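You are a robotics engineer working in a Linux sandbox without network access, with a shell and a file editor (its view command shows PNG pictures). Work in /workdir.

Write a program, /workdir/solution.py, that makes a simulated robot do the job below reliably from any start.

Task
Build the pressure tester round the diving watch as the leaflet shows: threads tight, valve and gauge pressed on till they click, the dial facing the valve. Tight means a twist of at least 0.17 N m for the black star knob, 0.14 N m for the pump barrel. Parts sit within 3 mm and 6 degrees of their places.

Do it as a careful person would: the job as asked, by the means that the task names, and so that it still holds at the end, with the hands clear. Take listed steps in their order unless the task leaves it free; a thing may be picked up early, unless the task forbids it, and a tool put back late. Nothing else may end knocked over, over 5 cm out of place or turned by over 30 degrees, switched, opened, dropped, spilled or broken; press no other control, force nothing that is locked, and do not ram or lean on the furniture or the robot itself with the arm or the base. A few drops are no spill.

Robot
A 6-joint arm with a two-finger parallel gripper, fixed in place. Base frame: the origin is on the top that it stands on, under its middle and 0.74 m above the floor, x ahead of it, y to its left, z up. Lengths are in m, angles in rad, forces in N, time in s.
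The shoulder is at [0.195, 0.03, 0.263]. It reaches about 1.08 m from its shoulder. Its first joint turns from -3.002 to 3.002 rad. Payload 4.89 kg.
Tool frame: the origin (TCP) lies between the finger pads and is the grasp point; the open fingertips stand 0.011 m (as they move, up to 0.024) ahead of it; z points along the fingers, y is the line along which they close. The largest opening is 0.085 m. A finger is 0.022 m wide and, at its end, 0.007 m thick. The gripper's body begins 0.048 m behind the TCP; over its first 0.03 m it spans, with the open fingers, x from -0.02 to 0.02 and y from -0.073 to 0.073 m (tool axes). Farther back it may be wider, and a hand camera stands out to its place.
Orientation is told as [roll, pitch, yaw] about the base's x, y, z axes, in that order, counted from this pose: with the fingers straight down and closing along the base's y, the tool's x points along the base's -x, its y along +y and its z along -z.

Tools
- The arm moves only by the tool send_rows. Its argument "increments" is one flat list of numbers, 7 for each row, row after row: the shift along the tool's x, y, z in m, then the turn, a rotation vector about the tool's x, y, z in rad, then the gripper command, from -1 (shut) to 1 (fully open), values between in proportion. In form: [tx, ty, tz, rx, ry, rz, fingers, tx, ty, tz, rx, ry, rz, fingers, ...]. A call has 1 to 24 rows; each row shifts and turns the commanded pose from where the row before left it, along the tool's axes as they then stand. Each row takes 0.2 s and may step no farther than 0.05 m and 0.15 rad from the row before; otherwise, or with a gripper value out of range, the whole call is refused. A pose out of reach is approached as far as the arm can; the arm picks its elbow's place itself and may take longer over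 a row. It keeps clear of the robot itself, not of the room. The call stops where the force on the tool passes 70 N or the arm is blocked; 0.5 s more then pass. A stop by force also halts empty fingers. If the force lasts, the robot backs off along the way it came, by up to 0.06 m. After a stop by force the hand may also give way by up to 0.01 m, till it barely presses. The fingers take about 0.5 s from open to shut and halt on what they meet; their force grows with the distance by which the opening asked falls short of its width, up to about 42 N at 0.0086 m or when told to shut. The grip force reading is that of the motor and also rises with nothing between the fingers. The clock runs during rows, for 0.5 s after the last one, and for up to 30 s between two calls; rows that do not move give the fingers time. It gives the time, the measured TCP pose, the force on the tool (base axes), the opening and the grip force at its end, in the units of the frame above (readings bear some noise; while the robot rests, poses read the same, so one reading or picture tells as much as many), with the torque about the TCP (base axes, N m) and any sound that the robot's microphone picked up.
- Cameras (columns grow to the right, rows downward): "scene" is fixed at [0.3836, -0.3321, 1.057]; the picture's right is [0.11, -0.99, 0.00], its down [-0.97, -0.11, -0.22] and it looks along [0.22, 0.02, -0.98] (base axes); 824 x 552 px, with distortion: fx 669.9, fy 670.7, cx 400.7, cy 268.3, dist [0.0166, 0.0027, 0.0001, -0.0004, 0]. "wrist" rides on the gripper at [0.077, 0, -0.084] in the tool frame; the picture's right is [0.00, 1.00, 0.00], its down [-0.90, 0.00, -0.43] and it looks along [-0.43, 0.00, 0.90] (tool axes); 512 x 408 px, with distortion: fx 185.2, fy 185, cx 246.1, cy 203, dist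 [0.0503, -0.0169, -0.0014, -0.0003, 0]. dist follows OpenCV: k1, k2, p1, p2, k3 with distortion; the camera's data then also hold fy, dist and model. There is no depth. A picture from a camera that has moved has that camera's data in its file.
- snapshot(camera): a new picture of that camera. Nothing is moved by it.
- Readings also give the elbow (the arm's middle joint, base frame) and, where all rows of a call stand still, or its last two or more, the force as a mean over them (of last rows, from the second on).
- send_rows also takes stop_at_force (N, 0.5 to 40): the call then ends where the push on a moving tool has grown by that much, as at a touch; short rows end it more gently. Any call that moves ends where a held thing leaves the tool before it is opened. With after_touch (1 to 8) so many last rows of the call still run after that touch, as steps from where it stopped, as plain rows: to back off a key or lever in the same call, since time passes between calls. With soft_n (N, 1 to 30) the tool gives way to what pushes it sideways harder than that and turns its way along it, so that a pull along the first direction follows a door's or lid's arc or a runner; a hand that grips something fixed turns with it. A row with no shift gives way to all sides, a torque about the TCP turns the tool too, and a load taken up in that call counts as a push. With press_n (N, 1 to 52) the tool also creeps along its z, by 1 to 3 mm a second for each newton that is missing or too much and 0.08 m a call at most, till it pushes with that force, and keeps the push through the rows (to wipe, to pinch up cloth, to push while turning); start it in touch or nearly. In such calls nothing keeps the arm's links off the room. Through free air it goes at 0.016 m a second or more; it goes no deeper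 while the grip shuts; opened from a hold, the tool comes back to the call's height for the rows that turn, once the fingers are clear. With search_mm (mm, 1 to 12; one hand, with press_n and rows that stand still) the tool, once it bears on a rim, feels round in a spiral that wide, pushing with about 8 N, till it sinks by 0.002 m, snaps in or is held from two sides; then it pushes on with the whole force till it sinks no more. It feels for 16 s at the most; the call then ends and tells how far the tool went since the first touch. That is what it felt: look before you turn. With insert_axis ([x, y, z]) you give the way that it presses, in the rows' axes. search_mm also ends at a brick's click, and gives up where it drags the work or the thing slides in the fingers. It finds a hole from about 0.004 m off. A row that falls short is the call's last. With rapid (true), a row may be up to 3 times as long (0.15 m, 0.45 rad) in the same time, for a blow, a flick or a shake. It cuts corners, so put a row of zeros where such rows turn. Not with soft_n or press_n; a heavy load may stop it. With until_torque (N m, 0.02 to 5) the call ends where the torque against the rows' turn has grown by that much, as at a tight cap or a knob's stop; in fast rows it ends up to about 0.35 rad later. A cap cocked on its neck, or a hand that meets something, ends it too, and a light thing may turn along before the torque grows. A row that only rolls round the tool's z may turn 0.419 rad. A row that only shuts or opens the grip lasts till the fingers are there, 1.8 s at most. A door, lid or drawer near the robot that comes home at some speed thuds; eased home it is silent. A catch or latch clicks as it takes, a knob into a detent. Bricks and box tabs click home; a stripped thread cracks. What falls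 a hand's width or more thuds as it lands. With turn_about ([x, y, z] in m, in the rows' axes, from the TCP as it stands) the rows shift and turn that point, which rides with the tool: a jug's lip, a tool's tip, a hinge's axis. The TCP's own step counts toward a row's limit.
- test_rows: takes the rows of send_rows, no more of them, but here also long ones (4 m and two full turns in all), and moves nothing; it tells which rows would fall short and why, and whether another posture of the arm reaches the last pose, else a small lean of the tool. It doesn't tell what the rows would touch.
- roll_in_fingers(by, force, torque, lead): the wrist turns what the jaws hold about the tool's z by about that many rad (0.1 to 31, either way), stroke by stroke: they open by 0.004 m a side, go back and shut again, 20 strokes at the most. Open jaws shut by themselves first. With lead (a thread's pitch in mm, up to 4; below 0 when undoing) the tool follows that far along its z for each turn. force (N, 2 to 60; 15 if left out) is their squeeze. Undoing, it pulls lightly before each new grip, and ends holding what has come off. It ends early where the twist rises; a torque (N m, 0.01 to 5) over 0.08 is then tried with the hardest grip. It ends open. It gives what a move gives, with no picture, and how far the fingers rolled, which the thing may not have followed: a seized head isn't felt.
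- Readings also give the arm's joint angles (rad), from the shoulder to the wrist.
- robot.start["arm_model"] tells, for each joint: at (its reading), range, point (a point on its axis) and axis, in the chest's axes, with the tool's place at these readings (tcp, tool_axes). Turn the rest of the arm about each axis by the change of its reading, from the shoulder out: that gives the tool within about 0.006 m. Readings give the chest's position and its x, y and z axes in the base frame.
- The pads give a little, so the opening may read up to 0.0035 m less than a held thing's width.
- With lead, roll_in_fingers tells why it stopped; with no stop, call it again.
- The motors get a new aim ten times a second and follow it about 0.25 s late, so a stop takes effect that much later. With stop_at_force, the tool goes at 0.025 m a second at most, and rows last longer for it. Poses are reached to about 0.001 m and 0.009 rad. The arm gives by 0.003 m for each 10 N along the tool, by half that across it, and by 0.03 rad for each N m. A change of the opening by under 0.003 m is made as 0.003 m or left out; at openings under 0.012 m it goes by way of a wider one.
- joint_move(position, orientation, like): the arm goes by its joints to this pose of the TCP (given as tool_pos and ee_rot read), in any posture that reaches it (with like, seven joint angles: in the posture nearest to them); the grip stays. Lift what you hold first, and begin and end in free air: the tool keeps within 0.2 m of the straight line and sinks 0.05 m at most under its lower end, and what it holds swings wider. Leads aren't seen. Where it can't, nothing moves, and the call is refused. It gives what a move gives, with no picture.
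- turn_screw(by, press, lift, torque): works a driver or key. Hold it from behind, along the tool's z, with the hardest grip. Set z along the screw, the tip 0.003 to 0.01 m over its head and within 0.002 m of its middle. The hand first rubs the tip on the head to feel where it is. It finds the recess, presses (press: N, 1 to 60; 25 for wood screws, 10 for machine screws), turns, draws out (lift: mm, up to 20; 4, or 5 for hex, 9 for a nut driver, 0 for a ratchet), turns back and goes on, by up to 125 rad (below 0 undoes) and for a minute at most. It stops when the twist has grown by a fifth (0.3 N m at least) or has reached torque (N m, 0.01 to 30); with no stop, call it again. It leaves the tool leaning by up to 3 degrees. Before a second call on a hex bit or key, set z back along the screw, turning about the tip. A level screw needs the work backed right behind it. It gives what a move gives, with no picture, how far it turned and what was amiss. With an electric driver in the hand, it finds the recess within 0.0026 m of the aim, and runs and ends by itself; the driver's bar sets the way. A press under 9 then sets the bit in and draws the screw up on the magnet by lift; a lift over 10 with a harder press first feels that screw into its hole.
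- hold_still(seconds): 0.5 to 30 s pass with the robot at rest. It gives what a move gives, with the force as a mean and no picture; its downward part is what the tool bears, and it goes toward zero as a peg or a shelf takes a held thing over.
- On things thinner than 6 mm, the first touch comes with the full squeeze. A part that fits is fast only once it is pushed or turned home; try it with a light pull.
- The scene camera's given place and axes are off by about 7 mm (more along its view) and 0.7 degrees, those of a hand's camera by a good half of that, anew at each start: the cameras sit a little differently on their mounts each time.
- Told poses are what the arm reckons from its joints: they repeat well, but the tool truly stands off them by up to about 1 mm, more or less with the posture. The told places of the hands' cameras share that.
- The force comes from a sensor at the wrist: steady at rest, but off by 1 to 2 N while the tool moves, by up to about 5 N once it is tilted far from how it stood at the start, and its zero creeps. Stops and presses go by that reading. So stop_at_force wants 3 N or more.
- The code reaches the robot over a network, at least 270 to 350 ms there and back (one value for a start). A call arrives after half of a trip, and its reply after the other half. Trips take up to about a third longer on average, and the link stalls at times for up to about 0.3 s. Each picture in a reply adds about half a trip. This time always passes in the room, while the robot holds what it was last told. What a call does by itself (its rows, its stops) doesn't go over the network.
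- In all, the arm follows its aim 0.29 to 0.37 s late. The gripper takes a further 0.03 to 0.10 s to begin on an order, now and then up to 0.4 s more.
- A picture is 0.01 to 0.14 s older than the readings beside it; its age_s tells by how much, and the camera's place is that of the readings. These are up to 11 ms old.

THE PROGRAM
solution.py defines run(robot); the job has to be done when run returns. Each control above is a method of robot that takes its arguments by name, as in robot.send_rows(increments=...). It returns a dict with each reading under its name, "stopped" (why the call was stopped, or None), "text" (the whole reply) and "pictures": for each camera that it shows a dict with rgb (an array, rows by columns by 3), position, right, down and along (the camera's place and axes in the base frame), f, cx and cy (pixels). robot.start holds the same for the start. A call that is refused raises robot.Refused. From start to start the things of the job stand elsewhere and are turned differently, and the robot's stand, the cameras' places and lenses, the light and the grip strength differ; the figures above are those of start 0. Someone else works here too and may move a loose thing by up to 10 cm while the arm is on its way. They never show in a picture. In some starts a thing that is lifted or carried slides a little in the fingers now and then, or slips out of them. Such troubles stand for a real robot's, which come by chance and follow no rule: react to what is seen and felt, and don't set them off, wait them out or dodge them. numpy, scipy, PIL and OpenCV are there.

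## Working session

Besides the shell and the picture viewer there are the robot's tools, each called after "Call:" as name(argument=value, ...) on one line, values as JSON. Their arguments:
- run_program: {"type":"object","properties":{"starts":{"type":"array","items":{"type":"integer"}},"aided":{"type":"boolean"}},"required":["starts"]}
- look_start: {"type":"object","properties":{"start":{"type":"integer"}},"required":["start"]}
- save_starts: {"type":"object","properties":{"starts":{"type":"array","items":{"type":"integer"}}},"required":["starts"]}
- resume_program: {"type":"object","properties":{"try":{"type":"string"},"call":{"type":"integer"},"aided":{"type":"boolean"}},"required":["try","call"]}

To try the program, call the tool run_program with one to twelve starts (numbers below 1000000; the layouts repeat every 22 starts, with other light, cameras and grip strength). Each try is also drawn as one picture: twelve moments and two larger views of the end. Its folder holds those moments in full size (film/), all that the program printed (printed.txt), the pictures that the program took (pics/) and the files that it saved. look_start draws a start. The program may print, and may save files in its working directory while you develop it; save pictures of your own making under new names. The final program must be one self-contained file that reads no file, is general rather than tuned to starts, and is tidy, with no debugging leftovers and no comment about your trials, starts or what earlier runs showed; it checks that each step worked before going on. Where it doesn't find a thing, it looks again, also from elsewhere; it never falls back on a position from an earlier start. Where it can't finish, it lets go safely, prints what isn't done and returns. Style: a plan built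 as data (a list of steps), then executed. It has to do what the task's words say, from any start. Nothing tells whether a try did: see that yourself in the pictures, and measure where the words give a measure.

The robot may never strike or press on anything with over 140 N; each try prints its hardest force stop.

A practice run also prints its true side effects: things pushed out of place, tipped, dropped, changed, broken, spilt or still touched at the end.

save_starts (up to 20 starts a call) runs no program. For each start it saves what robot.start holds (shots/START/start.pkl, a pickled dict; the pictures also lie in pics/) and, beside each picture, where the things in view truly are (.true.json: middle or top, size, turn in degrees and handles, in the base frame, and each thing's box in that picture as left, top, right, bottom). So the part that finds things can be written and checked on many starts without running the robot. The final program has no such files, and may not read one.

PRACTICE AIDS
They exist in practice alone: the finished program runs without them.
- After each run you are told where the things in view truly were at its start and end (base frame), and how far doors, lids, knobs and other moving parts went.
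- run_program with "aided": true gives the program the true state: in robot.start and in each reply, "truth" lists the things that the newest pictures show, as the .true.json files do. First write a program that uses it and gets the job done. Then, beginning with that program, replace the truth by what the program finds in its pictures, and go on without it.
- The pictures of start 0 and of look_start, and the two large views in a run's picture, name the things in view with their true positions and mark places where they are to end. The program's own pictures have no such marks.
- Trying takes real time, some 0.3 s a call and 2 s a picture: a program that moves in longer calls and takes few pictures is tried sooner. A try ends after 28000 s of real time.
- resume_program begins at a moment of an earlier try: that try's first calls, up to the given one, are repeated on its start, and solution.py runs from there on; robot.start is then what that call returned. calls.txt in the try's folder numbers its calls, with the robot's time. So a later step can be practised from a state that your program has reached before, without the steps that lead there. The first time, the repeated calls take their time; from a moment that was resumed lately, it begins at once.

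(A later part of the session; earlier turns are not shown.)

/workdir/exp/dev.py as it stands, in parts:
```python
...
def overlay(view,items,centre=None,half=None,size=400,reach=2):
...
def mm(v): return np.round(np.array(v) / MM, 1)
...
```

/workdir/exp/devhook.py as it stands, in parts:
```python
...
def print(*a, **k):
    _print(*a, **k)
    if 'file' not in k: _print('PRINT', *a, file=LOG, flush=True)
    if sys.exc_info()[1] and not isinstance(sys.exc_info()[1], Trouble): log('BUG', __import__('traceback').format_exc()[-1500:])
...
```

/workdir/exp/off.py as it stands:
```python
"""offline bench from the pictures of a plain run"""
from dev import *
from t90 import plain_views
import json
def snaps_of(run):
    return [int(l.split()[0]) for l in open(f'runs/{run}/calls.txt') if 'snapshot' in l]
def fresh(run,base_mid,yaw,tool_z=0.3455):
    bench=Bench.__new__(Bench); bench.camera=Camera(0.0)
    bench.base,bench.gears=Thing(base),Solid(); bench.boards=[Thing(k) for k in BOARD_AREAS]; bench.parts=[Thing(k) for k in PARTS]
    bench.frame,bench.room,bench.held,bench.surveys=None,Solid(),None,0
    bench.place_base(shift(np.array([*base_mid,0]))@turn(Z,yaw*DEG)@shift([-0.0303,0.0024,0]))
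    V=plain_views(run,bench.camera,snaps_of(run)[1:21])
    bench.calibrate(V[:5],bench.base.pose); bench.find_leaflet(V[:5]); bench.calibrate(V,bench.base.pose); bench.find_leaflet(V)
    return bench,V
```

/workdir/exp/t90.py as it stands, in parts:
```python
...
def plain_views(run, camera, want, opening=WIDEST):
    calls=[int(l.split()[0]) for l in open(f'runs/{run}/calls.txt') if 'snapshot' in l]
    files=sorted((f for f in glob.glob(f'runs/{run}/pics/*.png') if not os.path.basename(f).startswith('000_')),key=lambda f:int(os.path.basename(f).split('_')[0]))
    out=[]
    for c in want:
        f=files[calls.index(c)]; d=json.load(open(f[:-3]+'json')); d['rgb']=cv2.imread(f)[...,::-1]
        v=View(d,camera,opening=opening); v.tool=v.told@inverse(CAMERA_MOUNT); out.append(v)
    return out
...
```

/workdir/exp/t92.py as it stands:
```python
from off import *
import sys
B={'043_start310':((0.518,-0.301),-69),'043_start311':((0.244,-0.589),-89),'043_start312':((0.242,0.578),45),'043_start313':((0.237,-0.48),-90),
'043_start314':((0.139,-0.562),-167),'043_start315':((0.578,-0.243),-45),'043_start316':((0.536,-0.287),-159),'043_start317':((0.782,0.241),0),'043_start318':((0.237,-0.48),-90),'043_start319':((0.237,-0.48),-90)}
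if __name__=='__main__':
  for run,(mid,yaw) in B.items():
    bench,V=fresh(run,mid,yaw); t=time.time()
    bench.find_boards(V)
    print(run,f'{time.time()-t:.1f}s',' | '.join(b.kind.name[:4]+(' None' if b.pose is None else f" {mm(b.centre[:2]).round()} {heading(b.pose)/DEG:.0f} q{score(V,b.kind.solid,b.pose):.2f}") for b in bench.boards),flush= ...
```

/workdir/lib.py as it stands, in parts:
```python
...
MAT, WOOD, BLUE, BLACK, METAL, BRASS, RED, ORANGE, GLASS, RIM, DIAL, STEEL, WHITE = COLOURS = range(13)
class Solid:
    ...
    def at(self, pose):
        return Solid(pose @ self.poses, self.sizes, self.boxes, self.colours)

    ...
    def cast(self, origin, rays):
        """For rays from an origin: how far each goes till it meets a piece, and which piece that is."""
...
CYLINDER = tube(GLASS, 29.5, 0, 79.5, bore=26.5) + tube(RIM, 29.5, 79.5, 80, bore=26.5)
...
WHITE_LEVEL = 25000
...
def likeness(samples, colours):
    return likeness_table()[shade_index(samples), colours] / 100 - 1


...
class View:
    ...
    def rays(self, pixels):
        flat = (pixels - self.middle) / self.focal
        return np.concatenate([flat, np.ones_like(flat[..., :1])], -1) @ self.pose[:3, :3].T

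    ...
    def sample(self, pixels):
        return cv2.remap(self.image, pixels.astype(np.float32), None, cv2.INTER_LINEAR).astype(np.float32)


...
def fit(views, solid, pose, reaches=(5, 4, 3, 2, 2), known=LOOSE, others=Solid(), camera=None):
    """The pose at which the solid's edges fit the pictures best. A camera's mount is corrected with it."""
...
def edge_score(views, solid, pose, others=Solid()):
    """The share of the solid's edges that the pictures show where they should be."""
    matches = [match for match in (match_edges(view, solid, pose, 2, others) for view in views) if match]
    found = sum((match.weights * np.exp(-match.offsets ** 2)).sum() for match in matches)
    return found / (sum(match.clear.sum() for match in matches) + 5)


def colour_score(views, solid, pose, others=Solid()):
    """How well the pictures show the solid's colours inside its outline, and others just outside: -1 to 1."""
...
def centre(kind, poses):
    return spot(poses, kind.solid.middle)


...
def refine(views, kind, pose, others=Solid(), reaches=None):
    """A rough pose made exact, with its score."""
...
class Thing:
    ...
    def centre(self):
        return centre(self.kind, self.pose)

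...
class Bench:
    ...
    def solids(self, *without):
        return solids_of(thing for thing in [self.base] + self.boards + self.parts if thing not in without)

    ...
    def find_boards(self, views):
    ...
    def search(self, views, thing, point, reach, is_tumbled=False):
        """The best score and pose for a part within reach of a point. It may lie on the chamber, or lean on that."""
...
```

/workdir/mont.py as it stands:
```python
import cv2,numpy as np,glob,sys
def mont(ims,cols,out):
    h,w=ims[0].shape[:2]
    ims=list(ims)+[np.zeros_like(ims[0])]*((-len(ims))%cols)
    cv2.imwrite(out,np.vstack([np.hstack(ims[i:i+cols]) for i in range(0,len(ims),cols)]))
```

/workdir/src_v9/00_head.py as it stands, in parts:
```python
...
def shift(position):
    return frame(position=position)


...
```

```bash
cd /workdir; cat exp/t89.py; cat exp/tl.py; cat exp/dev.py; cat runs/043_start315/printed.txt | head -30; python3 exp/tl.py 043_start315 400 1500 | head -150
```

```text
import sys,glob,os,cv2,json
sys.path.insert(0,'/workdir')
from mont import mont
run=sys.argv[1]; want=[int(a) for a in sys.argv[2:]]
calls=[int(l.split()[0]) for l in open(f'runs/{run}/calls.txt') if 'snapshot' in l]
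files=sorted((f for f in glob.glob(f'runs/{run}/pics/*.png') if not os.path.basename(f).startswith('000_')),key=lambda f:int(os.path.basename(f).split('_')[0]))
print(len(calls),len(files))
ims=[]
for c in want:
    f=files[calls.index(c)]; im=cv2.imread(f); print(c,f,json.load(open(f[:-3]+'json'))['position'])
    cv2.putText(im,str(c),(5,25),0,0.9,(0,255,255),2); ims.append(im)
mont(ims,3,'v/m.png')
import json,glob,os,sys
run,a,b=sys.argv[1],float(sys.argv[2]),float(sys.argv[3])
calls=[l.split() for l in open(f'runs/{run}/calls.txt')]
snaps=[c for c in calls if c[3]=='snapshot']
files=sorted((f for f in glob.glob(f'runs/{run}/pics/*.json') if not os.path.basename(f).startswith('000_')),key=lambda f:int(os.path.basename(f).split('_')[0]))
print(' '.join(f"{c[0]}:{float(c[1]):.0f}({p[0]:.2f},{p[1]:.2f},{p[2]:.2f})" for c,f in zip(snaps,files) for p in [json.load(open(f))['position']] if a<float(c[1])<b))
import sys; sys.path.insert(0,'/workdir')
from lib import *
import pickle,time,glob
from mont import mont
np.set_printoptions(precision=3,suppress=True,linewidth=200)
def load(path):
    d=pickle.load(open(path,'rb')); cam=Camera(); sc=Camera()
    for l in d['log']:
        l['view']=View(l['pic'],cam,l['pose'],l['opening']) if l['cam']=='wrist' else View(l['pic'],sc)
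    d['cam']=cam; d['scene']=sc; d['T']={t['name']:t for t in d['start']['truth']}
    return d
def base_truth(d):
    t=d['T']['tester base']; return shift(np.array(t['centre'])*[1,1,0])@turn(Z,t['yaw']*DEG)@shift([-0.0303,0.0024,0])
def bgr(view): return np.clip(view.image[...,::-1]*(165/WHITE_LEVEL),0,255).astype(np.uint8)
def overlay(view,items,centre=None,half=None,size=400,reach=2):
    if centre is None:
        s,p=items[0]; lo,hi=s.at(p).bounds(); centre=(lo.min(0)+hi.max(0))/2; half=half or norm(hi.max(0)-lo.min(0))*0.6
    c,dep=view.project(centre); k=size/(2*half*view.focal/dep)
    M=np.array([[k,0,size/2-k*c[0]],[0,k,size/2-k*c[1]]])
    im=cv2.warpAffine(bgr(view),M,(size,size),flags=cv2.INTER_CUBIC)
    for s,p in items:
        m=match_edges(view,s,p,reach)
        if m is None: continue
        px=view.project(apply(p,m.points))[0]*k+M[:,2]
        for q,w,o in zip(px,m.weights,m.offsets):
            cv2.circle(im,(int(round(q[0]*8)),int(round(q[1]*8))),8,(0,255,0) if w>0.1 and abs(o)<0.7 else (255,0,255),-1,cv2.LINE_AA,3)
    return im

def calibrated(s,run='009'):
    import os
    d=load(f'runs/{run}_start{s}/data.pkl'); f=f'runs/{run}_start{s}/cal.pkl'
    if os.path.exists(f): d['cam'].error,d['scene'].error,d['base']=pickle.load(open(f,'rb'))
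    else:
        V=[l['view'] for l in d['log'] if l['cam']=='wrist']; K=spread_of((5,5,0.3),(0.05,0.05,2))
        B=fit(V[:6],BASE,base_truth(d),(10,8,6,4,3),known=K,camera=d['cam']); d['base']=fit(V,BASE,B,(3,2,2),known=K,camera=d['cam'])
        pickle.dump((d['cam'].error,d['scene'].error,d['base']),open(f,'wb'))
    d['V']=[l['view'] for l in d['log'] if l['cam']=='wrist']
    return d
SOL={'black seal ring':RING,'watch stand':STAND,'diving watch':WATCH,'clear cylinder':CYLINDER,'orange lip seal':LIP_SEAL,'chamber lid':LID,'pump plunger':PLUNGER,'black star knob':KNOB,'pressure gauge':GAUGE,'red bleed valve':VALVE,'pump barrel':BARREL}
def middle(s):
    p=s.skin(0.002); return (p.min(0)+p.max(0))/2

KINDS = {k.name: k for k in (ring, stand, watch, cylinder, lip_seal, lid, knob, valve, gauge, barrel, plunger, base, leaflet, seal_board, pump_board, knob_board, gear_board)}
def mm(v): return np.round(np.array(v) / MM, 1)
def st(p):
    s = to_step(p); return f'{mm(s[:3])} {np.round(s[3:] / DEG, 1)}'
def state(run,tag):
    d=pickle.load(open(glob.glob(f'runs/{run}*')[0]+f'/state_{tag}.pkl','rb'))
    bench = Bench.__new__(Bench); bench.camera = Camera()
    bench.camera.error, bench.camera.mat, bench.fixtures = d['error'], d['mat'], Solid(*d['fixtures'])
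    bench.leaflet=d.get('leaflet'); bench.things = [Thing(KINDS[n], p, s) for n, p, s in d['things']]; bench.base = next(t for t in bench.things if t.kind is base)
    return bench
def shots(run,bench):
    S=pickle.load(open(glob.glob(f'runs/{run}*')[0]+'/shots.pkl','rb')); V=[]
    for s in S:
        v=View(s['pic'],bench.camera,opening=s['last']['opening']); v.tool=v.told@inverse(CAMERA_MOUNT); v.n=s['n']; v.truth=s['reply'].get('truth'); V.append(v)
    return V
def get(bench,kind): return next(t for t in bench.things if t.kind is kind)

import lib, os
class Spy:
    pass
def job_of(run, number):
    class Loader(pickle.Unpickler):
        def persistent_load(self, p):
            return PLAN[p[1]] if p[0] == 'step' else getattr(lib, p[1]) if p[0] == 'cls' else KINDS[p[1]] if p[0] == 'kind' else None if p[0] == 'robot' else HOLDS[KINDS[p[1]]][p[2]]
    return Loader(open(f'runs/{run}/job_{number}.pkl', 'rb')).load()[1]
def views(run, camera, first=0, last=None):
    S = pickle.load(open(f'runs/{run}/shots.pkl', 'rb'))
    files = sorted((f for f in glob.glob(f'runs/{run}/pics/*.png') if not os.path.basename(f).startswith('000_')), key=lambda f: int(os.path.basename(f).split('_')[0]))
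    import json
    k0 = next(k for k, f in enumerate(files) if norm(np.subtract(json.load(open(f[:-3] + 'json'))['position'], S[0]['pic']['position'])) < 3e-4)
    files = files[k0:]
    V = []
    for i, (s, f) in list(enumerate(zip(S, files)))[first:last]:
        if s['cam'] != 'wrist': continue
        v = View(dict(s['pic'], rgb=cv2.imread(f)[..., ::-1]), camera, opening=s['opening']); v.tool = v.told @ inverse(CAMERA_MOUNT); v.n = s['n']; v.i = i; v.truth = s['truth']; V.append(v)
    return V
def truths(V):
    TT = {}
    for v in V:
        for n in KINDS:
            x = [t for t in v.truth or [] if t['name'] == n]
            if x and len(x) >= len(TT.get(n, [])): TT[n] = x
    return TT
set the cylinder on the black ring: the clear cylinder was not found
184:414(0.41,-0.16,0.17) 188:428(0.48,-0.02,0.11) 199:445(0.52,-0.02,0.16) 201:451(0.64,-0.12,0.13) 204:460(0.64,0.07,0.13) 208:471(0.58,-0.10,0.16) 216:484(0.58,-0.10,0.16) 219:491(0.50,-0.27,0.26) 222:498(0.50,-0.27,0.17) 235:518(0.52,-0.28,0.26) 237:523(0.49,-0.10,0.22) 239:528(0.69,-0.22,0.22) 241:532(0.44,-0.11,0.21) 243:535(0.47,0.01,0.23) 245:538(0.57,0.17,0.23) 247:541(0.69,0.04,0.23) 249:544(0.59,-0.11,0.23) 251:547(0.45,-0.27,0.23) 253:550(0.58,-0.39,0.23) 255:553(0.71,-0.23,0.23) 257:556(0.82,-0.12,0.23) 259:558(0.94,-0.24,0.23) 261:561(0.83,-0.35,0.23) 263:564(0.71,-0.47,0.23) 265:568(0.78,-0.52,0.23) 267:571(0.86,-0.47,0.27) 269:573(0.97,-0.36,0.27) 271:604(0.59,-0.02,0.24) 273:609(0.40,0.05,0.28) 275:614(0.32,-0.22,0.24) 277:619(0.12,-0.25,0.28) 279:622(0.14,-0.28,0.27) 281:627(0.34,-0.24,0.23) 283:632(0.34,-0.17,0.21) 286:635(0.40,0.03,0.23) 288:638(0.50,0.19,0.23) 290:641(0.62,0.07,0.23) 292:644(0.52,-0.09,0.23) 294:647(0.39,-0.25,0.23) 296:650(0.51,-0.37,0.23) 298:653(0.64,-0.21,0.26) 300:656(0.74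,-0.05,0.23) 302:659(0.86,-0.17,0.23) 304:661(0.75,-0.29,0.23) 306:664(0.63,-0.41,0.23) 308:667(0.72,-0.50,0.23) 310:670(0.80,-0.37,0.23) 312:673(0.87,-0.26,0.23) 314:696(0.52,-0.02,0.27) 316:700(0.36,0.11,0.23) 318:705(0.30,-0.17,0.23) 320:710(0.16,-0.33,0.27) 322:714(0.22,-0.34,0.27) 324:719(0.27,-0.12,0.26) 326:724(0.52,-0.15,0.25) 328:729(0.48,-0.36,0.21) 331:739(0.71,-0.22,0.21) 333:743(0.56,-0.06,0.21) 335:746(0.56,-0.15,0.27) 337:751(0.44,-0.29,0.23) 339:757(0.22,-0.10,0.27) 341:760(0.26,0.02,0.23) 343:762(0.38,0.10,0.23) 345:765(0.49,0.02,0.23) 347:768(0.39,-0.05,0.23) 349:771(0.30,-0.15,0.23) 351:774(0.42,-0.27,0.23) 353:778(0.65,-0.17,0.23) 355:781(0.73,-0.03,0.23) 357:784(0.85,-0.15,0.23) 359:786(0.77,-0.29,0.23) 361:789(0.65,-0.42,0.23) 363:792(0.74,-0.51,0.23) 365:795(0.82,-0.37,0.23) 367:799(0.93,-0.34,0.27) 369:825(0.60,-0.01,0.24) 371:830(0.41,0.06,0.28) 373:834(0.40,-0.42,0.27) 375:840(0.27,-0.57,0.23) 377:843(0.21,-0.42,0.27) 379:848(0.28,-0.23,0.23) 381:852(0.27,-0.03,0.26) 383:856(0.32,0.05,0.23) 385:859(0.42,0.12,0.23) 387:861(0.54,0.00,0.23) 389:864(0.44,-0.07,0.23) 391:867(0.35,-0.16,0.23) 393:870(0.47,-0.28,0.23) 395:873(0.56,-0.19,0.23) 397:876(0.68,-0.08,0.23) 399:879(0.80,-0.20,0.23) 401:882(0.68,-0.31,0.23) 403:885(0.56,-0.43,0.23) 405:887(0.61,-0.51,0.21) 407:890(0.73,-0.39,0.21) 409:893(0.84,-0.28,0.21) 411:918(0.53,0.00,0.28) 413:922(0.37,0.13,0.24) 415:927(0.35,-0.23,0.23) 417:932(0.15,-0.26,0.27) 419:935(0.13,-0.24,0.27) 421:940(0.33,-0.21,0.23) 424:946(0.35,-0.17,0.21) 426:949(0.41,0.03,0.23) 428:952(0.51,0.18,0.23) 430:955(0.63,0.06,0.23) 432:957(0.52,-0.09,0.23) 434:960(0.39,-0.25,0.23) 436:963(0.52,-0.37,0.23) 438:966(0.65,-0.21,0.26) 440:969(0.75,-0.06,0.23) 442:972(0.87,-0.18,0.23) 444:974(0.76,-0.29,0.23) 446:977(0.64,-0.41,0.23) 448:980(0.73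,-0.50,0.23) 450:983(0.81,-0.37,0.23) 452:987(0.91,-0.34,0.27) 454:1011(0.59,-0.02,0.24) 456:1016(0.40,0.05,0.28) 458:1021(0.31,-0.30,0.27) 460:1026(0.12,-0.37,0.23) 462:1029(0.11,-0.27,0.27) 464:1035(0.32,-0.20,0.23) 466:1040(0.35,-0.17,0.21) 469:1043(0.40,0.03,0.23) 471:1046(0.51,0.18,0.23) 473:1049(0.63,0.06,0.23) 475:1051(0.53,-0.09,0.23) 477:1054(0.39,-0.25,0.23) 479:1057(0.52,-0.37,0.23) 481:1060(0.65,-0.21,0.26) 483:1063(0.76,-0.10,0.23) 485:1066(0.88,-0.22,0.23) 487:1069(0.77,-0.33,0.23) 489:1072(0.65,-0.45,0.23) 491:1075(0.76,-0.53,0.23) 493:1077(0.85,-0.38,0.23) 495:1080(0.91,-0.34,0.27) 497:1106(0.59,-0.02,0.24) 499:1111(0.40,0.05,0.28) 501:1116(0.30,-0.18,0.23) 503:1121(0.10,-0.22,0.27) 505:1125(0.13,-0.23,0.28) 507:1130(0.33,-0.20,0.24) 509:1135(0.60,-0.15,0.26) 511:1140(0.40,-0.22,0.21) 513:1145(0.56,-0.38,0.21) 516:1155(0.72,-0.22,0.21) 518:1157(0.69,-0.22,0.23) 520:1162(0.52,-0.16,0.27) 522:1168(0.28,-0.12,0.27) 524:1170(0.31,0.01,0.23) 526:1173(0.43,0.08,0.23) 528:1176(0.55,-0.04,0.23) 530:1179(0.43,-0.11,0.23) 532:1182(0.32,-0.19,0.23) 534:1185(0.44,-0.31,0.23) 536:1188(0.55,-0.23,0.23) 538:1191(0.66,-0.12,0.23) 540:1194(0.78,-0.24,0.23) 542:1197(0.67,-0.35,0.23) 544:1199(0.55,-0.47,0.23) 546:1202(0.61,-0.51,0.21) 548:1206(0.73,-0.39,0.21) 550:1209(0.84,-0.27,0.21) 552:1236(0.52,-0.02,0.28) 554:1240(0.36,0.11,0.24) 556:1243(0.41,0.07,0.27) 558:1248(0.60,-0.00,0.23) 560:1253(0.43,-0.54,0.28) 562:1258(0.46,-0.33,0.24) 564:1264(0.36,-0.18,0.21) 566:1267(0.42,0.03,0.23) 568:1269(0.52,0.18,0.23) 570:1272(0.64,0.06,0.23) 572:1275(0.54,-0.09,0.23) 574:1278(0.41,-0.25,0.23) 576:1281(0.52,-0.37,0.23) 578:1284(0.66,-0.21,0.26) 580:1286(0.77,-0.10,0.23) 582:1289(0.89,-0.22,0.23) 584:1292(0.78,-0.33,0.23) 586:1295(0.66,-0.45,0.23) 588:1298(0.77,-0.53,0.23) 590:1301(0.86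,-0.38,0.23) 592:1304(0.92,-0.34,0.27) 594:1331(0.58,-0.01,0.24) 596:1336(0.39,0.05,0.28) 598:1339(0.40,0.05,0.21) 600:1345(0.56,-0.01,0.18) 603:1354(0.38,-0.11,0.18) 605:1360(0.52,-0.28,0.26) 607:1365(0.49,-0.10,0.22) 609:1371(0.69,-0.22,0.22) 611:1375(0.50,0.02,0.21) 614:1381(0.34,0.05,0.18) 617:1386(0.38,-0.11,0.18) 620:1395(0.39,0.02,0.23) 630:1410(0.38,0.02,0.23) 633:1418(0.51,-0.27,0.34) 636:1426(0.51,-0.27,0.21) 646:1443(0.50,-0.25,0.27) 648:1448(0.56,-0.10,0.24) 650:1453(0.68,-0.22,0.24) 652:1458(0.56,-0.21,0.24) 654:1464(0.49,-0.34,0.22) 656:1471(0.56,-0.09,0.22) 658:1475(0.37,0.15,0.17) 660:1481(0.41,-0.03,0.14) 663:1490(0.51,0.15,0.14) 666:1500(0.36,0.13,0.18)
```

```bash
cd /workdir; cat > exp/t99.py <<'E'
from off import *
from t92 import B
run='043_start315'
bench,V=fresh(run,*B[run]); bench.find_boards(V)
th=next(t for t in bench.parts if t.kind is cylinder)
p=np.array([0.49,0.02,0.048])
sets=[(271,273),(314,316),(369,371),(411,413),(454,456),(594,596),(596,598,600),(243,245,247),(611,614,620)]
ims=[]
for s in sets:
    W=plain_views(run,bench.camera,s)
    q,pose=bench.search(W,th,p,0.025)
    if pose is None: print(s,'none'); continue
    print(s,round(q,2),mm(centre(cylinder,pose)),pose[:3,2],'edge',round(edge_score(W,CYLINDER,pose,bench.solids(th)),2),'col',round(colour_score(W,CYLINDER,pose,bench.solids(th)),2))
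    for w in W[:2]: ims.append(overlay(w,[(CYLINDER,pose)],size=300))
mont(ims,6,'v/m.png')
E
python3 exp/t99.py
```

```text
(271, 273) none
(314, 316) none
(369, 371) none
(411, 413) none
(454, 456) none
(594, 596) none
(596, 598, 600) none
(243, 245, 247) none
(611, 614, 620) noneTraceback (most recent call last):
  File "/workdir/exp/t99.py", line 15, in <module>
    mont(ims,6,'v/m.png')
    ~~~~^^^^^^^^^^^^^^^^^
  File "/workdir/mont.py", line 3, in mont
    h,w=ims[0].shape[:2]
        ~~~^^^
IndexError: list index out of range
```

View /workdir/v/m.png

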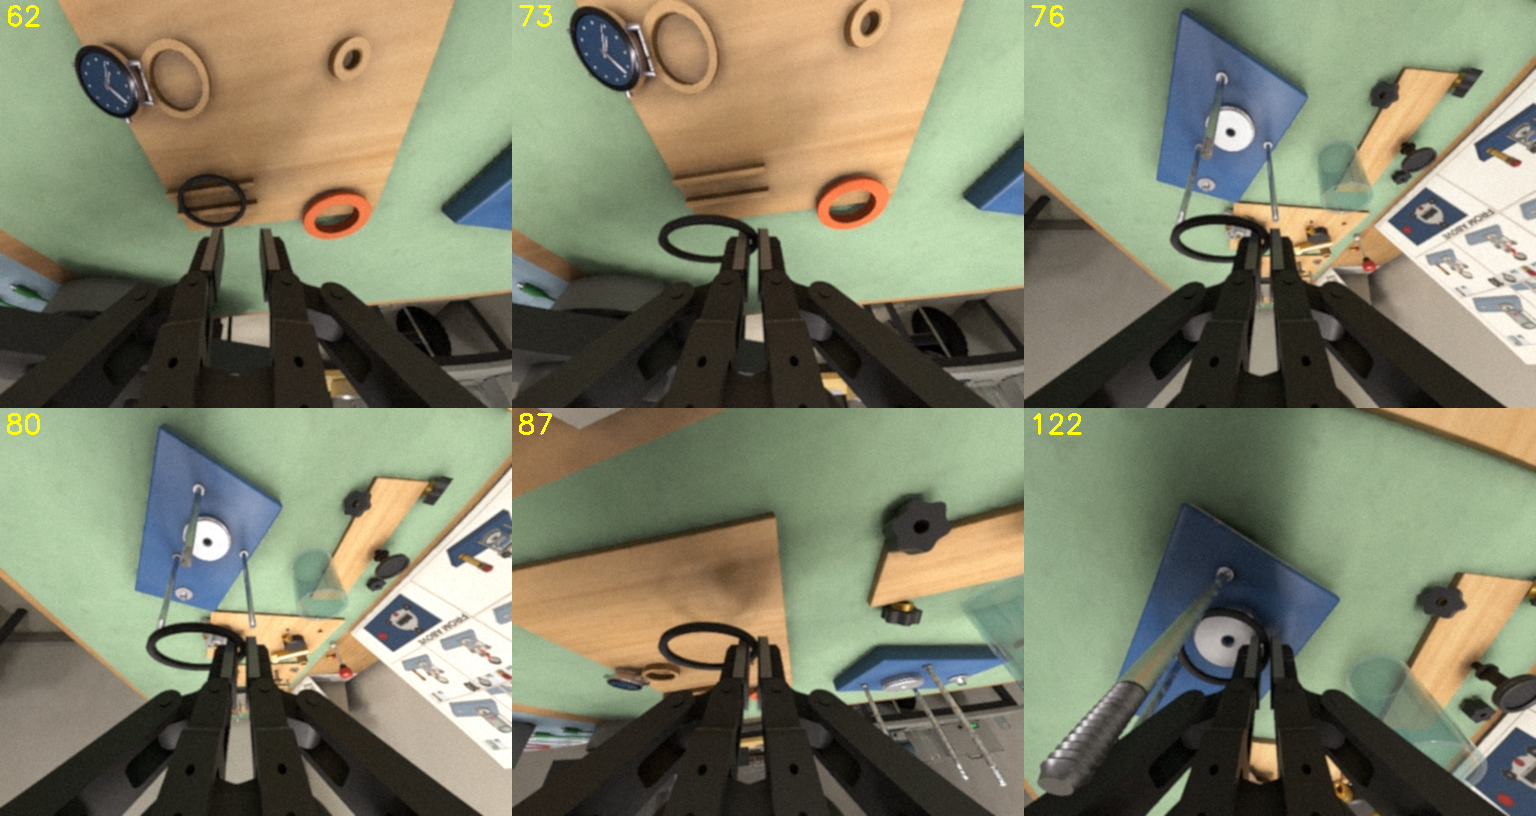

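```bash
cd /workdir; ls runs/043_start315 | head; python3 exp/t89.py 043_start315 243 271 273 598 600 611
```

```text
calls.txt
film
film.png
pics
printed.txt
solution.py
400 400
243 runs/043_start315/pics/282_wrist.png [0.4679, 0.0137, 0.2265]
271 runs/043_start315/pics/312_wrist.png [0.5937, -0.0179, 0.2379]
273 runs/043_start315/pics/314_wrist.png [0.4022, 0.0523, 0.2793]
598 runs/043_start315/pics/654_wrist.png [0.4049, 0.0486, 0.2122]
600 runs/043_start315/pics/656_wrist.png [0.5572, -0.0093, 0.1794]
611 runs/043_start315/pics/667_wrist.png [0.4979, 0.0226, 0.2113]
```

View /workdir/v/m.png

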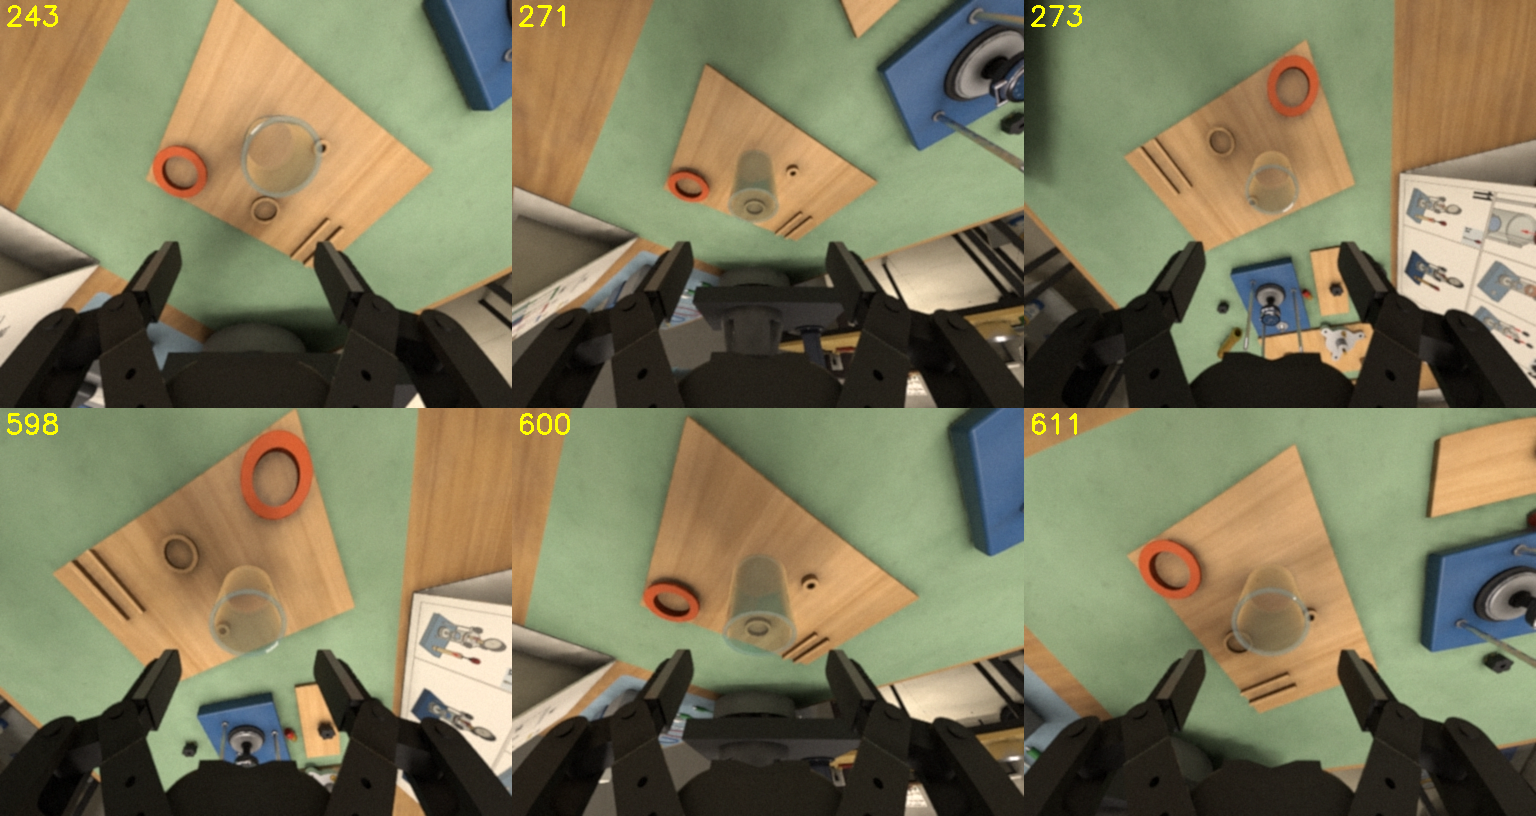

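```bash
cd /workdir; cat > exp/t99.py <<'E'
from off import *
from t92 import B
run='043_start315'
bench,V=fresh(run,*B[run]); bench.find_boards(V)
th=next(t for t in bench.parts if t.kind is cylinder)
W=plain_views(run,bench.camera,(243,271,273,598,600,611))
best=[]
for dx in np.arange(-0.03,0.031,0.01):
  for dy in np.arange(-0.03,0.031,0.01):
    pose=shift([0.49+dx,0.02+dy,0.008])
    best.append((edge_score(W,CYLINDER,fit(W,CYLINDER,pose,(7,4,2)),bench.solids(th)),dx,dy))
best.sort(reverse=True); print(best[:3])
q,pose=refine(W,cylinder,shift([0.49+best[0][1],0.02+best[0][2],0.008]),bench.solids(th))
print(q,mm(centre(cylinder,pose)),pose[:3,2])
ims=[]
for w in W:
    print('edge',round(edge_score([w],CYLINDER,pose,bench.solids(th)),2),'col',round(colour_score([w],CYLINDER,pose,bench.solids(th)),2))
    ims.append(overlay(w,[(CYLINDER,pose)],size=400))
    grid=w.grid(); d,piece=CYLINDER.at(pose).cast(w.eye,w.rays(grid))
    for k in (0,1):
        s=w.sample(grid)[piece==k]
        if not len(s): continue
        logs=np.log(s/WHITE_LEVEL+0.15); sh=np.stack([logs[:,0]-logs[:,1],logs[:,2]-logs[:,1],logs.mean(1)],1)
        print('  piece',k,len(s),np.percentile(sh,[10,50,90],axis=0).T.round(2).tolist(),'like',likeness(s,CYLINDER.colours[k]).mean().round(2))
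    out=ndimage.binary_dilation(piece>=0,iterations=4)&~ndimage.binary_dilation(piece>=0,iterations=1)
    s=w.sample(grid)[out]; logs=np.log(s/WHITE_LEVEL+0.15); sh=np.stack([logs[:,0]-logs[:,1],logs[:,2]-logs[:,1],logs.mean(1)],1)
    print('  out',np.percentile(sh,[10,50,90],axis=0).T.round(2).tolist(),'like',likeness(s,GLASS).mean().round(2))
mont(ims,3,'v/m.png')
pickle.dump(pose,open('exp/cyl315.pkl','wb'))
E
python3 exp/t99.py; sed -n 1,60p src/00_head.py
```

```text
[(np.float64(0.04391422068412684), np.float64(6.938893903907228e-18), np.float64(-0.03)), (np.float64(0.04241505779319961), np.float64(-0.019999999999999997), np.float64(0.010000000000000009)), (np.float64(0.03912724233112197), np.float64(6.938893903907228e-18), np.float64(6.938893903907228e-18))]
0.05125828369071033 [492.5 -12.2  49.7] [-0.031  0.071  0.997]
edge 0.04 col -0.21
  piece 0 1179 [[-0.14, -0.09, 0.18], [-0.26, -0.19, -0.17], [-0.03, 0.07, 0.17]] like -0.79
  piece 1 467 [[-0.14, 0.02, 0.18], [-0.26, -0.18, -0.17], [-0.0, 0.07, 0.17]] like -0.83
  out [[-0.14, 0.17, 0.18], [-0.26, -0.24, -0.16], [-0.03, 0.1, 0.17]] like -0.83
edge 0.05 col -0.04
  piece 0 932 [[0.07, 0.18, 0.19], [-0.27, -0.25, -0.2], [-0.2, 0.02, 0.08]] like -0.47
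  piece 1 131 [[0.04, 0.19, 0.2], [-0.29, -0.26, -0.18], [-0.06, 0.01, 0.11]] like -0.76
  out [[0.01, 0.18, 0.2], [-0.29, -0.25, -0.2], [-0.26, 0.03, 0.12]] like -0.77
edge 0.04 col -0.23
  piece 0 468 [[-0.14, -0.13, 0.19], [-0.27, -0.18, -0.17], [0.02, 0.11, 0.16]] like -0.76
  piece 1 100 [[-0.14, -0.13, 0.19], [-0.27, -0.18, -0.16], [0.07, 0.14, 0.19]] like -0.76
  out [[-0.14, 0.1, 0.19], [-0.27, -0.21, -0.17], [-0.06, 0.12, 0.18]] like -0.79
edge 0.05 col -0.23
  piece 0 1109 [[-0.14, -0.1, 0.19], [-0.28, -0.18, -0.16], [-0.12, 0.09, 0.14]] like -0.61
  piece 1 192 [[-0.14, -0.09, 0.18], [-0.28, -0.17, -0.12], [-0.62, 0.1, 0.21]] like -0.61
  out [[-0.14, 0.07, 0.19], [-0.29, -0.2, -0.15], [-0.47, 0.08, 0.21]] like -0.55
edge 0.05 col -0.04
  piece 0 2054 [[0.03, 0.2, 0.21], [-0.29, -0.27, -0.18], [-0.3, -0.17, -0.08]] like -0.45
  piece 1 354 [[0.06, 0.2, 0.21], [-0.29, -0.27, -0.19], [-0.22, -0.12, -0.02]] like -0.8
  out [[0.01, 0.2, 0.21], [-0.29, -0.27, -0.2], [-0.37, -0.14, 0.0]] like -0.76
edge 0.03 col -0.26
  piece 0 846 [[-0.14, 0.16, 0.18], [-0.27, -0.25, -0.18], [-0.12, 0.01, 0.08]] like -0.89
  piece 1 352 [[-0.14, 0.15, 0.18], [-0.26, -0.24, -0.17], [-0.14, 0.05, 0.13]] like -0.83
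  out [[-0.14, 0.17, 0.18], [-0.27, -0.24, -0.18], [-0.15, 0.05, 0.13]] like -0.88
"""Builds the pressure tester round the diving watch, in the leaflet's order.

Every thing is modelled as a union of tubes and boxes. The same models serve to find the things in
the pictures, to choose grips and to keep the hand clear. Lengths are in m, but the tables of shapes
are in mm. Poses are 4 x 4 matrices in the robot's base frame.
"""
import heapq
import itertools
from collections import Counter
from dataclasses import dataclass, field, replace
from functools import cached_property, lru_cache

import cv2
import numpy as np
from scipy import ndimage
from scipy.linalg import block_diag
from scipy.spatial.transform import Rotation

MM = 0.001
DEG = np.pi / 180
X, Y, Z = np.eye(3)


class Trouble(Exception):
    """Something did not go as planned; the step may be tried again."""


class Lost(Trouble):
    """The held part has left the fingers."""


class Astray(Trouble):
    """A part is not on its seat."""


class Moved(Trouble):
    """The tester is not where it was."""


class NoWay(Trouble):
    """The arm cannot get to a pose."""


# ---------------------------------------------------------------- poses

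def frame(rotation=np.eye(3), position=(0, 0, 0)):
    rotation, position = np.asarray(rotation, float), np.asarray(position, float)
    pose = np.zeros(np.broadcast_shapes(rotation.shape[:-2], position.shape[:-1]) + (4, 4))
    pose[..., :3, :3], pose[..., :3, 3], pose[..., 3, 3] = rotation, position, 1
    return pose


def shift(position):
    return frame(position=position)


def turn(axis, angle):
    vector = np.asarray(angle, float)[..., None] * np.asarray(axis, float)
    return frame(Rotation.from_rotvec(vector.reshape(-1, 3)).as_matrix().reshape(vector.shape + (3,)))
```

View /workdir/v/m.png

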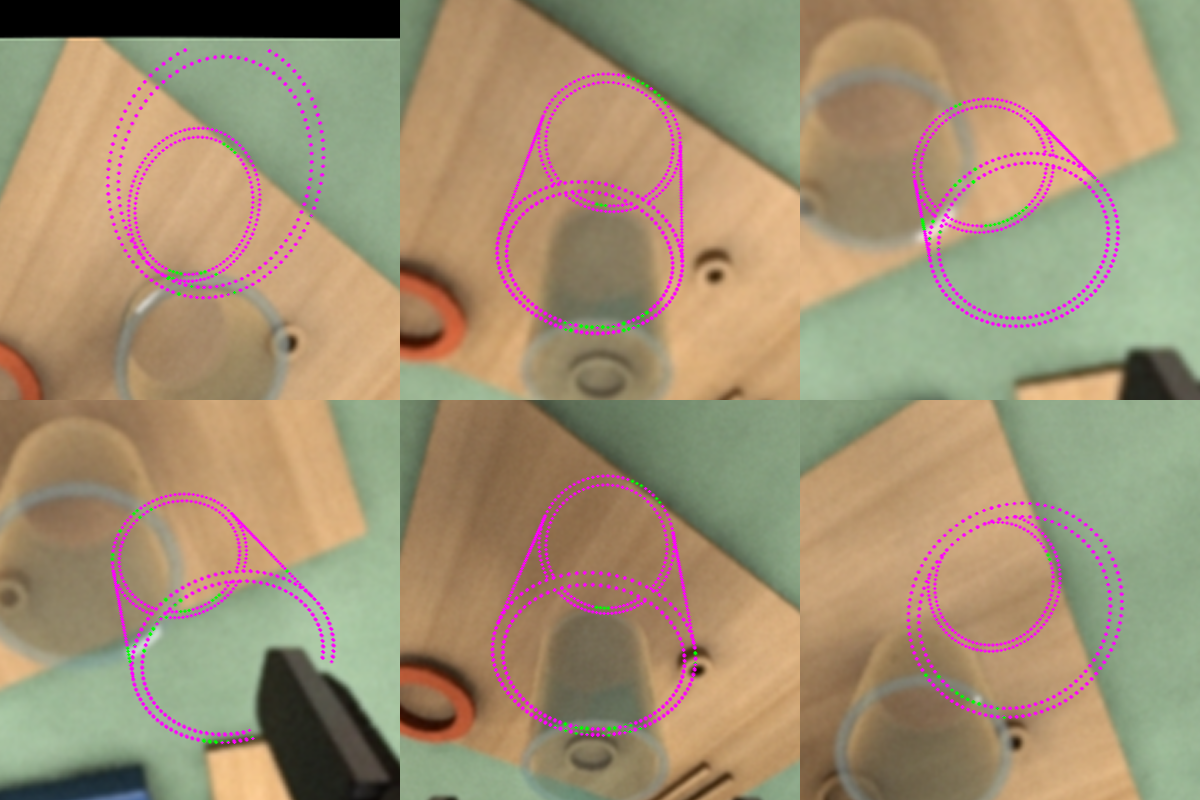

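```bash
cd /workdir; cat > exp/t99.py <<'E'
from off import *
from t92 import B
run='043_start315'
bench,V=fresh(run,*B[run]); bench.find_boards(V)
th=next(t for t in bench.parts if t.kind is cylinder)
W=plain_views(run,bench.camera,(243,271,273,598,600,611))
q,pose=bench.search(W,th,np.array([0.47,0.03,0.048]),0.08)
print(q,mm(centre(cylinder,pose)),pose[:3,2])
ims=[]
for w in W:
    print('edge',round(edge_score([w],CYLINDER,pose,bench.solids(th)),2),'col',round(colour_score([w],CYLINDER,pose,bench.solids(th)),2))
    ims.append(overlay(w,[(CYLINDER,pose)],size=400))
    grid=w.grid(); d,piece=CYLINDER.at(pose).cast(w.eye,w.rays(grid))
    for k in (0,1):
        s=w.sample(grid)[piece==k]
        if not len(s): continue
        logs=np.log(s/WHITE_LEVEL+0.15); sh=np.stack([logs[:,0]-logs[:,1],logs[:,2]-logs[:,1],logs.mean(1)],1)
        print('  piece',k,len(s),np.percentile(sh,[10,50,90],axis=0).T.round(2).tolist(),'like',likeness(s,CYLINDER.colours[k]).mean().round(2))
    out=ndimage.binary_dilation(piece>=0,iterations=4)&~ndimage.binary_dilation(piece>=0,iterations=1)
    s=w.sample(grid)[out]; logs=np.log(s/WHITE_LEVEL+0.15); sh=np.stack([logs[:,0]-logs[:,1],logs[:,2]-logs[:,1],logs.mean(1)],1)
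    print('  out',np.percentile(sh,[10,50,90],axis=0).T.round(2).tolist(),'like',likeness(s,GLASS).mean().round(2))
mont(ims,3,'v/m.png')
pickle.dump(pose,open('exp/cyl315.pkl','wb'))
p=centre(cylinder,pose)
sets=[(271,273),(314,316),(369,371),(411,413),(454,456),(594,596),(596,598,600),(243,245,247),(611,614,620)]
for s in sets:
    W=plain_views(run,bench.camera,s)
    q,pose=bench.search(W,th,p,0.025)
    if pose is None: print(s,'none'); continue
    print(s,round(q,2),mm(centre(cylinder,pose)),pose[:3,2],'edge',round(edge_score(W,CYLINDER,pose,bench.solids(th)),2),'col',round(colour_score(W,CYLINDER,pose,bench.solids(th)),2))
E
python3 exp/t99.py
```

```text
0.3999487091383549 [439.2 -10.5  47.7] [-0.006 -0.004  1.   ]
edge 0.4 col 0.06
  piece 0 685 [[0.07, 0.12, 0.15], [-0.28, -0.25, -0.18], [-0.15, -0.09, 0.03]] like -0.5
  piece 1 257 [[0.02, 0.03, 0.07], [-0.15, -0.12, -0.09], [-0.09, 0.01, 0.08]] like 0.98
  out [[0.16, 0.17, 0.19], [-0.26, -0.24, -0.22], [-0.15, -0.01, 0.13]] like -0.95
edge 0.31 col 0.45
  piece 0 692 [[0.03, 0.08, 0.14], [-0.26, -0.22, -0.18], [-0.24, -0.14, 0.0]] like 0.16
  piece 1 75 [[-0.03, 0.05, 0.1], [-0.2, -0.17, -0.12], [-0.07, 0.05, 0.1]] like 0.92
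  out [[-0.13, 0.19, 0.21], [-0.3, -0.27, -0.18], [-0.0, 0.1, 0.16]] like -0.97
edge 0.34 col 0.18
  piece 0 418 [[0.08, 0.13, 0.17], [-0.29, -0.23, -0.18], [-0.11, -0.03, 0.06]] like -0.41
  piece 1 103 [[0.05, 0.07, 0.1], [-0.17, -0.15, -0.11], [-0.04, 0.06, 0.17]] like 0.9
  out [[0.16, 0.19, 0.2], [-0.27, -0.25, -0.22], [-0.14, 0.01, 0.17]] like -0.96
edge 0.35 col 0.31
  piece 0 986 [[0.07, 0.1, 0.17], [-0.28, -0.22, -0.19], [-0.15, -0.08, 0.03]] like -0.04
  piece 1 217 [[-0.11, 0.04, 0.08], [-0.17, -0.13, -0.07], [-0.07, 0.06, 0.13]] like 0.97
  out [[-0.14, 0.19, 0.2], [-0.27, -0.25, -0.17], [-0.21, 0.01, 0.16]] like -0.96
edge 0.3 col 0.43
  piece 0 1369 [[-0.06, 0.08, 0.15], [-0.26, -0.21, -0.16], [-0.31, -0.2, -0.06]] like 0.23
  piece 1 146 [[-0.16, -0.02, 0.08], [-0.17, -0.12, -0.1], [-0.12, -0.04, 0.03]] like 0.91
  out [[-0.14, 0.2, 0.21], [-0.31, -0.27, -0.18], [-0.16, -0.05, 0.11]] like -0.95
edge 0.32 col 0.13
  piece 0 1003 [[0.07, 0.12, 0.16], [-0.28, -0.23, -0.2], [-0.34, -0.2, -0.04]] like -0.36
  piece 1 220 [[0.01, 0.03, 0.07], [-0.17, -0.12, -0.09], [-0.18, -0.1, 0.03]] like 0.98
  out [[0.17, 0.18, 0.21], [-0.31, -0.26, -0.21], [-0.34, -0.12, 0.07]] like -0.95
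(271, 273) 0.44 [438.4  -9.7  48.4] [ 0.009 -0.023  1.   ] edge 0.34 col 0.34
(314, 316) 0.46 [439.  -10.2  48. ] [-0.012 -0.003  1.   ] edge 0.38 col 0.34
(369, 371) 0.42 [438.5  -9.3  48.4] [ 0.003 -0.029  1.   ] edge 0.33 col 0.31
(411, 413) 0.42 [439.1 -10.2  47.8] [-0.016 -0.007  1.   ] edge 0.34 col 0.29
(454, 456) 0.44 [438.4 -10.   48.2] [ 0.007 -0.011  1.   ] edge 0.34 col 0.33
(594, 596) 0.42 [438.   -9.2  48.5] [ 0.017 -0.031  0.999] edge 0.35 col 0.3
(596, 598, 600) 0.43 [439.2 -10.2  47.6] [-0.008 -0.007  1.   ] edge 0.33 col 0.32
(243, 245, 247) 0.5 [439.6 -11.2  48.5] [-0.016  0.013  1.   ] edge 0.36 col 0.43
(611, 614, 620) 0.44 [438.7 -10.5  47.6] [0.005 0.001 1.   ] edge 0.31 col 0.37
```

View /workdir/v/m.png

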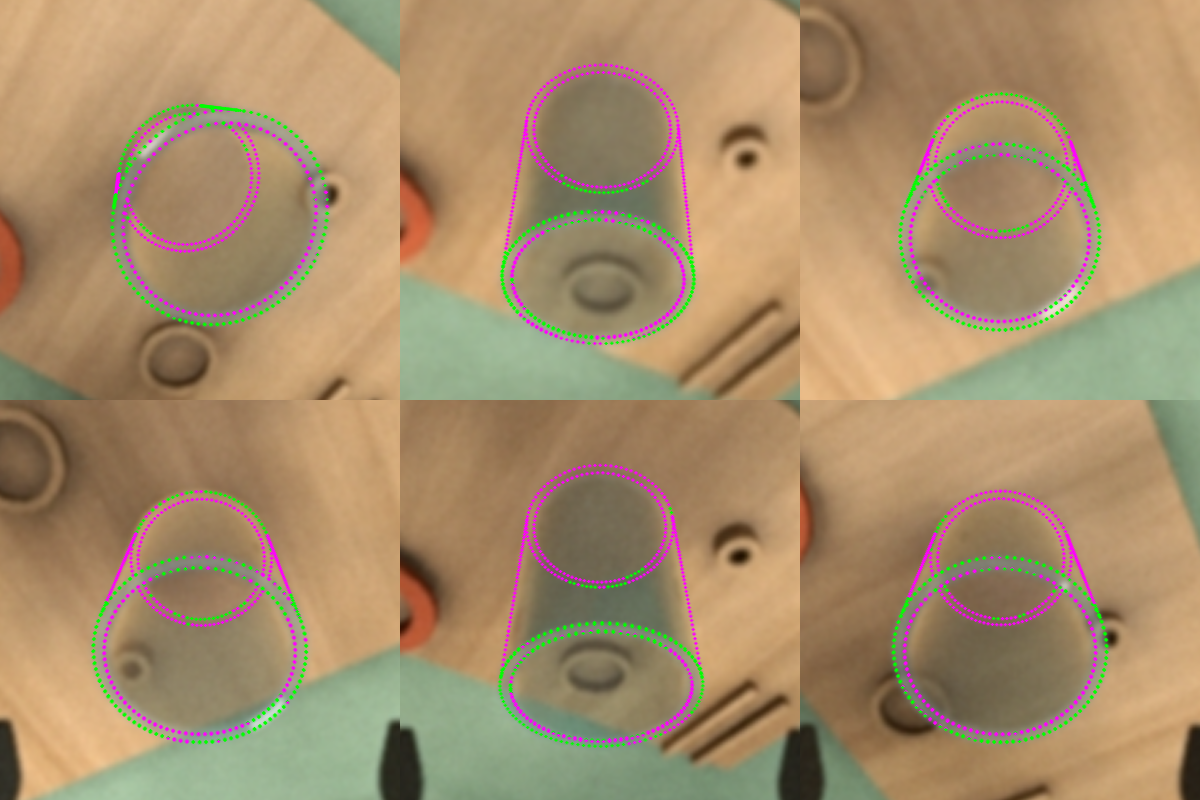

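```bash
cd /workdir; cat exp/t97.py | head -40; cat exp/t98.py | head -40; cat exp/sub.py
```

```text
from dev import *
seen={}
for f in sorted(glob.glob('runs/0[23]*/job_1.pkl'),reverse=True):
    run=f.split('/')[1]; s=int(run.split('start')[1])
    if s%22 in seen: continue
    try: job=job_of(run,1)
    except Exception as e: continue
    seen[s%22]=job
rows=[]
for L in sorted(seen):
    bench=seen[L].bench
    chamber=union([CYLINDER.at(shift(Z*0.027)),LID.at(shift(Z*0.113))]+[KNOB.at(p.seat) for p in PLAN[8:11]]).at(bench.base.pose)
    G=GAUGE.at(bench.base.pose@shift(Z*0.138)); now=TABLE+bench.room+bench.gears+bench.base.solid+chamber
    turns=(SPINS[:,None]@turn(Y,np.arange(5,60,10)*DEG)).reshape(-1,4,4)@DOWN
    def counts(p):
        J=joints_for(shift(p)@turns); return [int(np.sum(arm_room(J,w)>0.008)) for w in (now,now+G)]
    o=f'{L:2d} base {mm(bench.base.centre[:2]).round()} '
    for k in (barrel,plunger):
        t=next(t for t in bench.parts if t.kind is k)
        if t.pose is not None: o+=f' {k.name[5:]} r{norm(t.centre[:2]-SHOULDER[:2]):.2f} {counts(t.centre)} low {counts(t.centre*(1,1,0)+Z*0.025)}'
    print(o)
    if L in (9,4,2,3):
        pts=[[counts(apply(bench.frame,np.array([x,y,0.025]))) for x in np.arange(-0.4,0.41,0.05)] for y in np.arange(-0.03,-0.5,-0.05)]
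        pickle.dump(pts,open(f'v/map{L}.pkl','wb'))
        for r in pts: print('      ',' '.join(f'{a:3d}/{b:<3d}' for a,b in r))
from t95 import *
bench=bench317(); g=next(t for t in bench.parts if t.kind is gauge); top=g.pose[2,3]; g.pose=g.seat=None
print(bench.deck(), top)
def sub(path, old, new, count=1):
    path = path if '/' in path else next(f for f in __import__('glob').glob('/workdir/src/' + path + '*.py'))
    s = open(path).read()
    assert s.count(old) >= 1, (path, old)
    open(path, 'w').write(s.replace(old, new, count))
```

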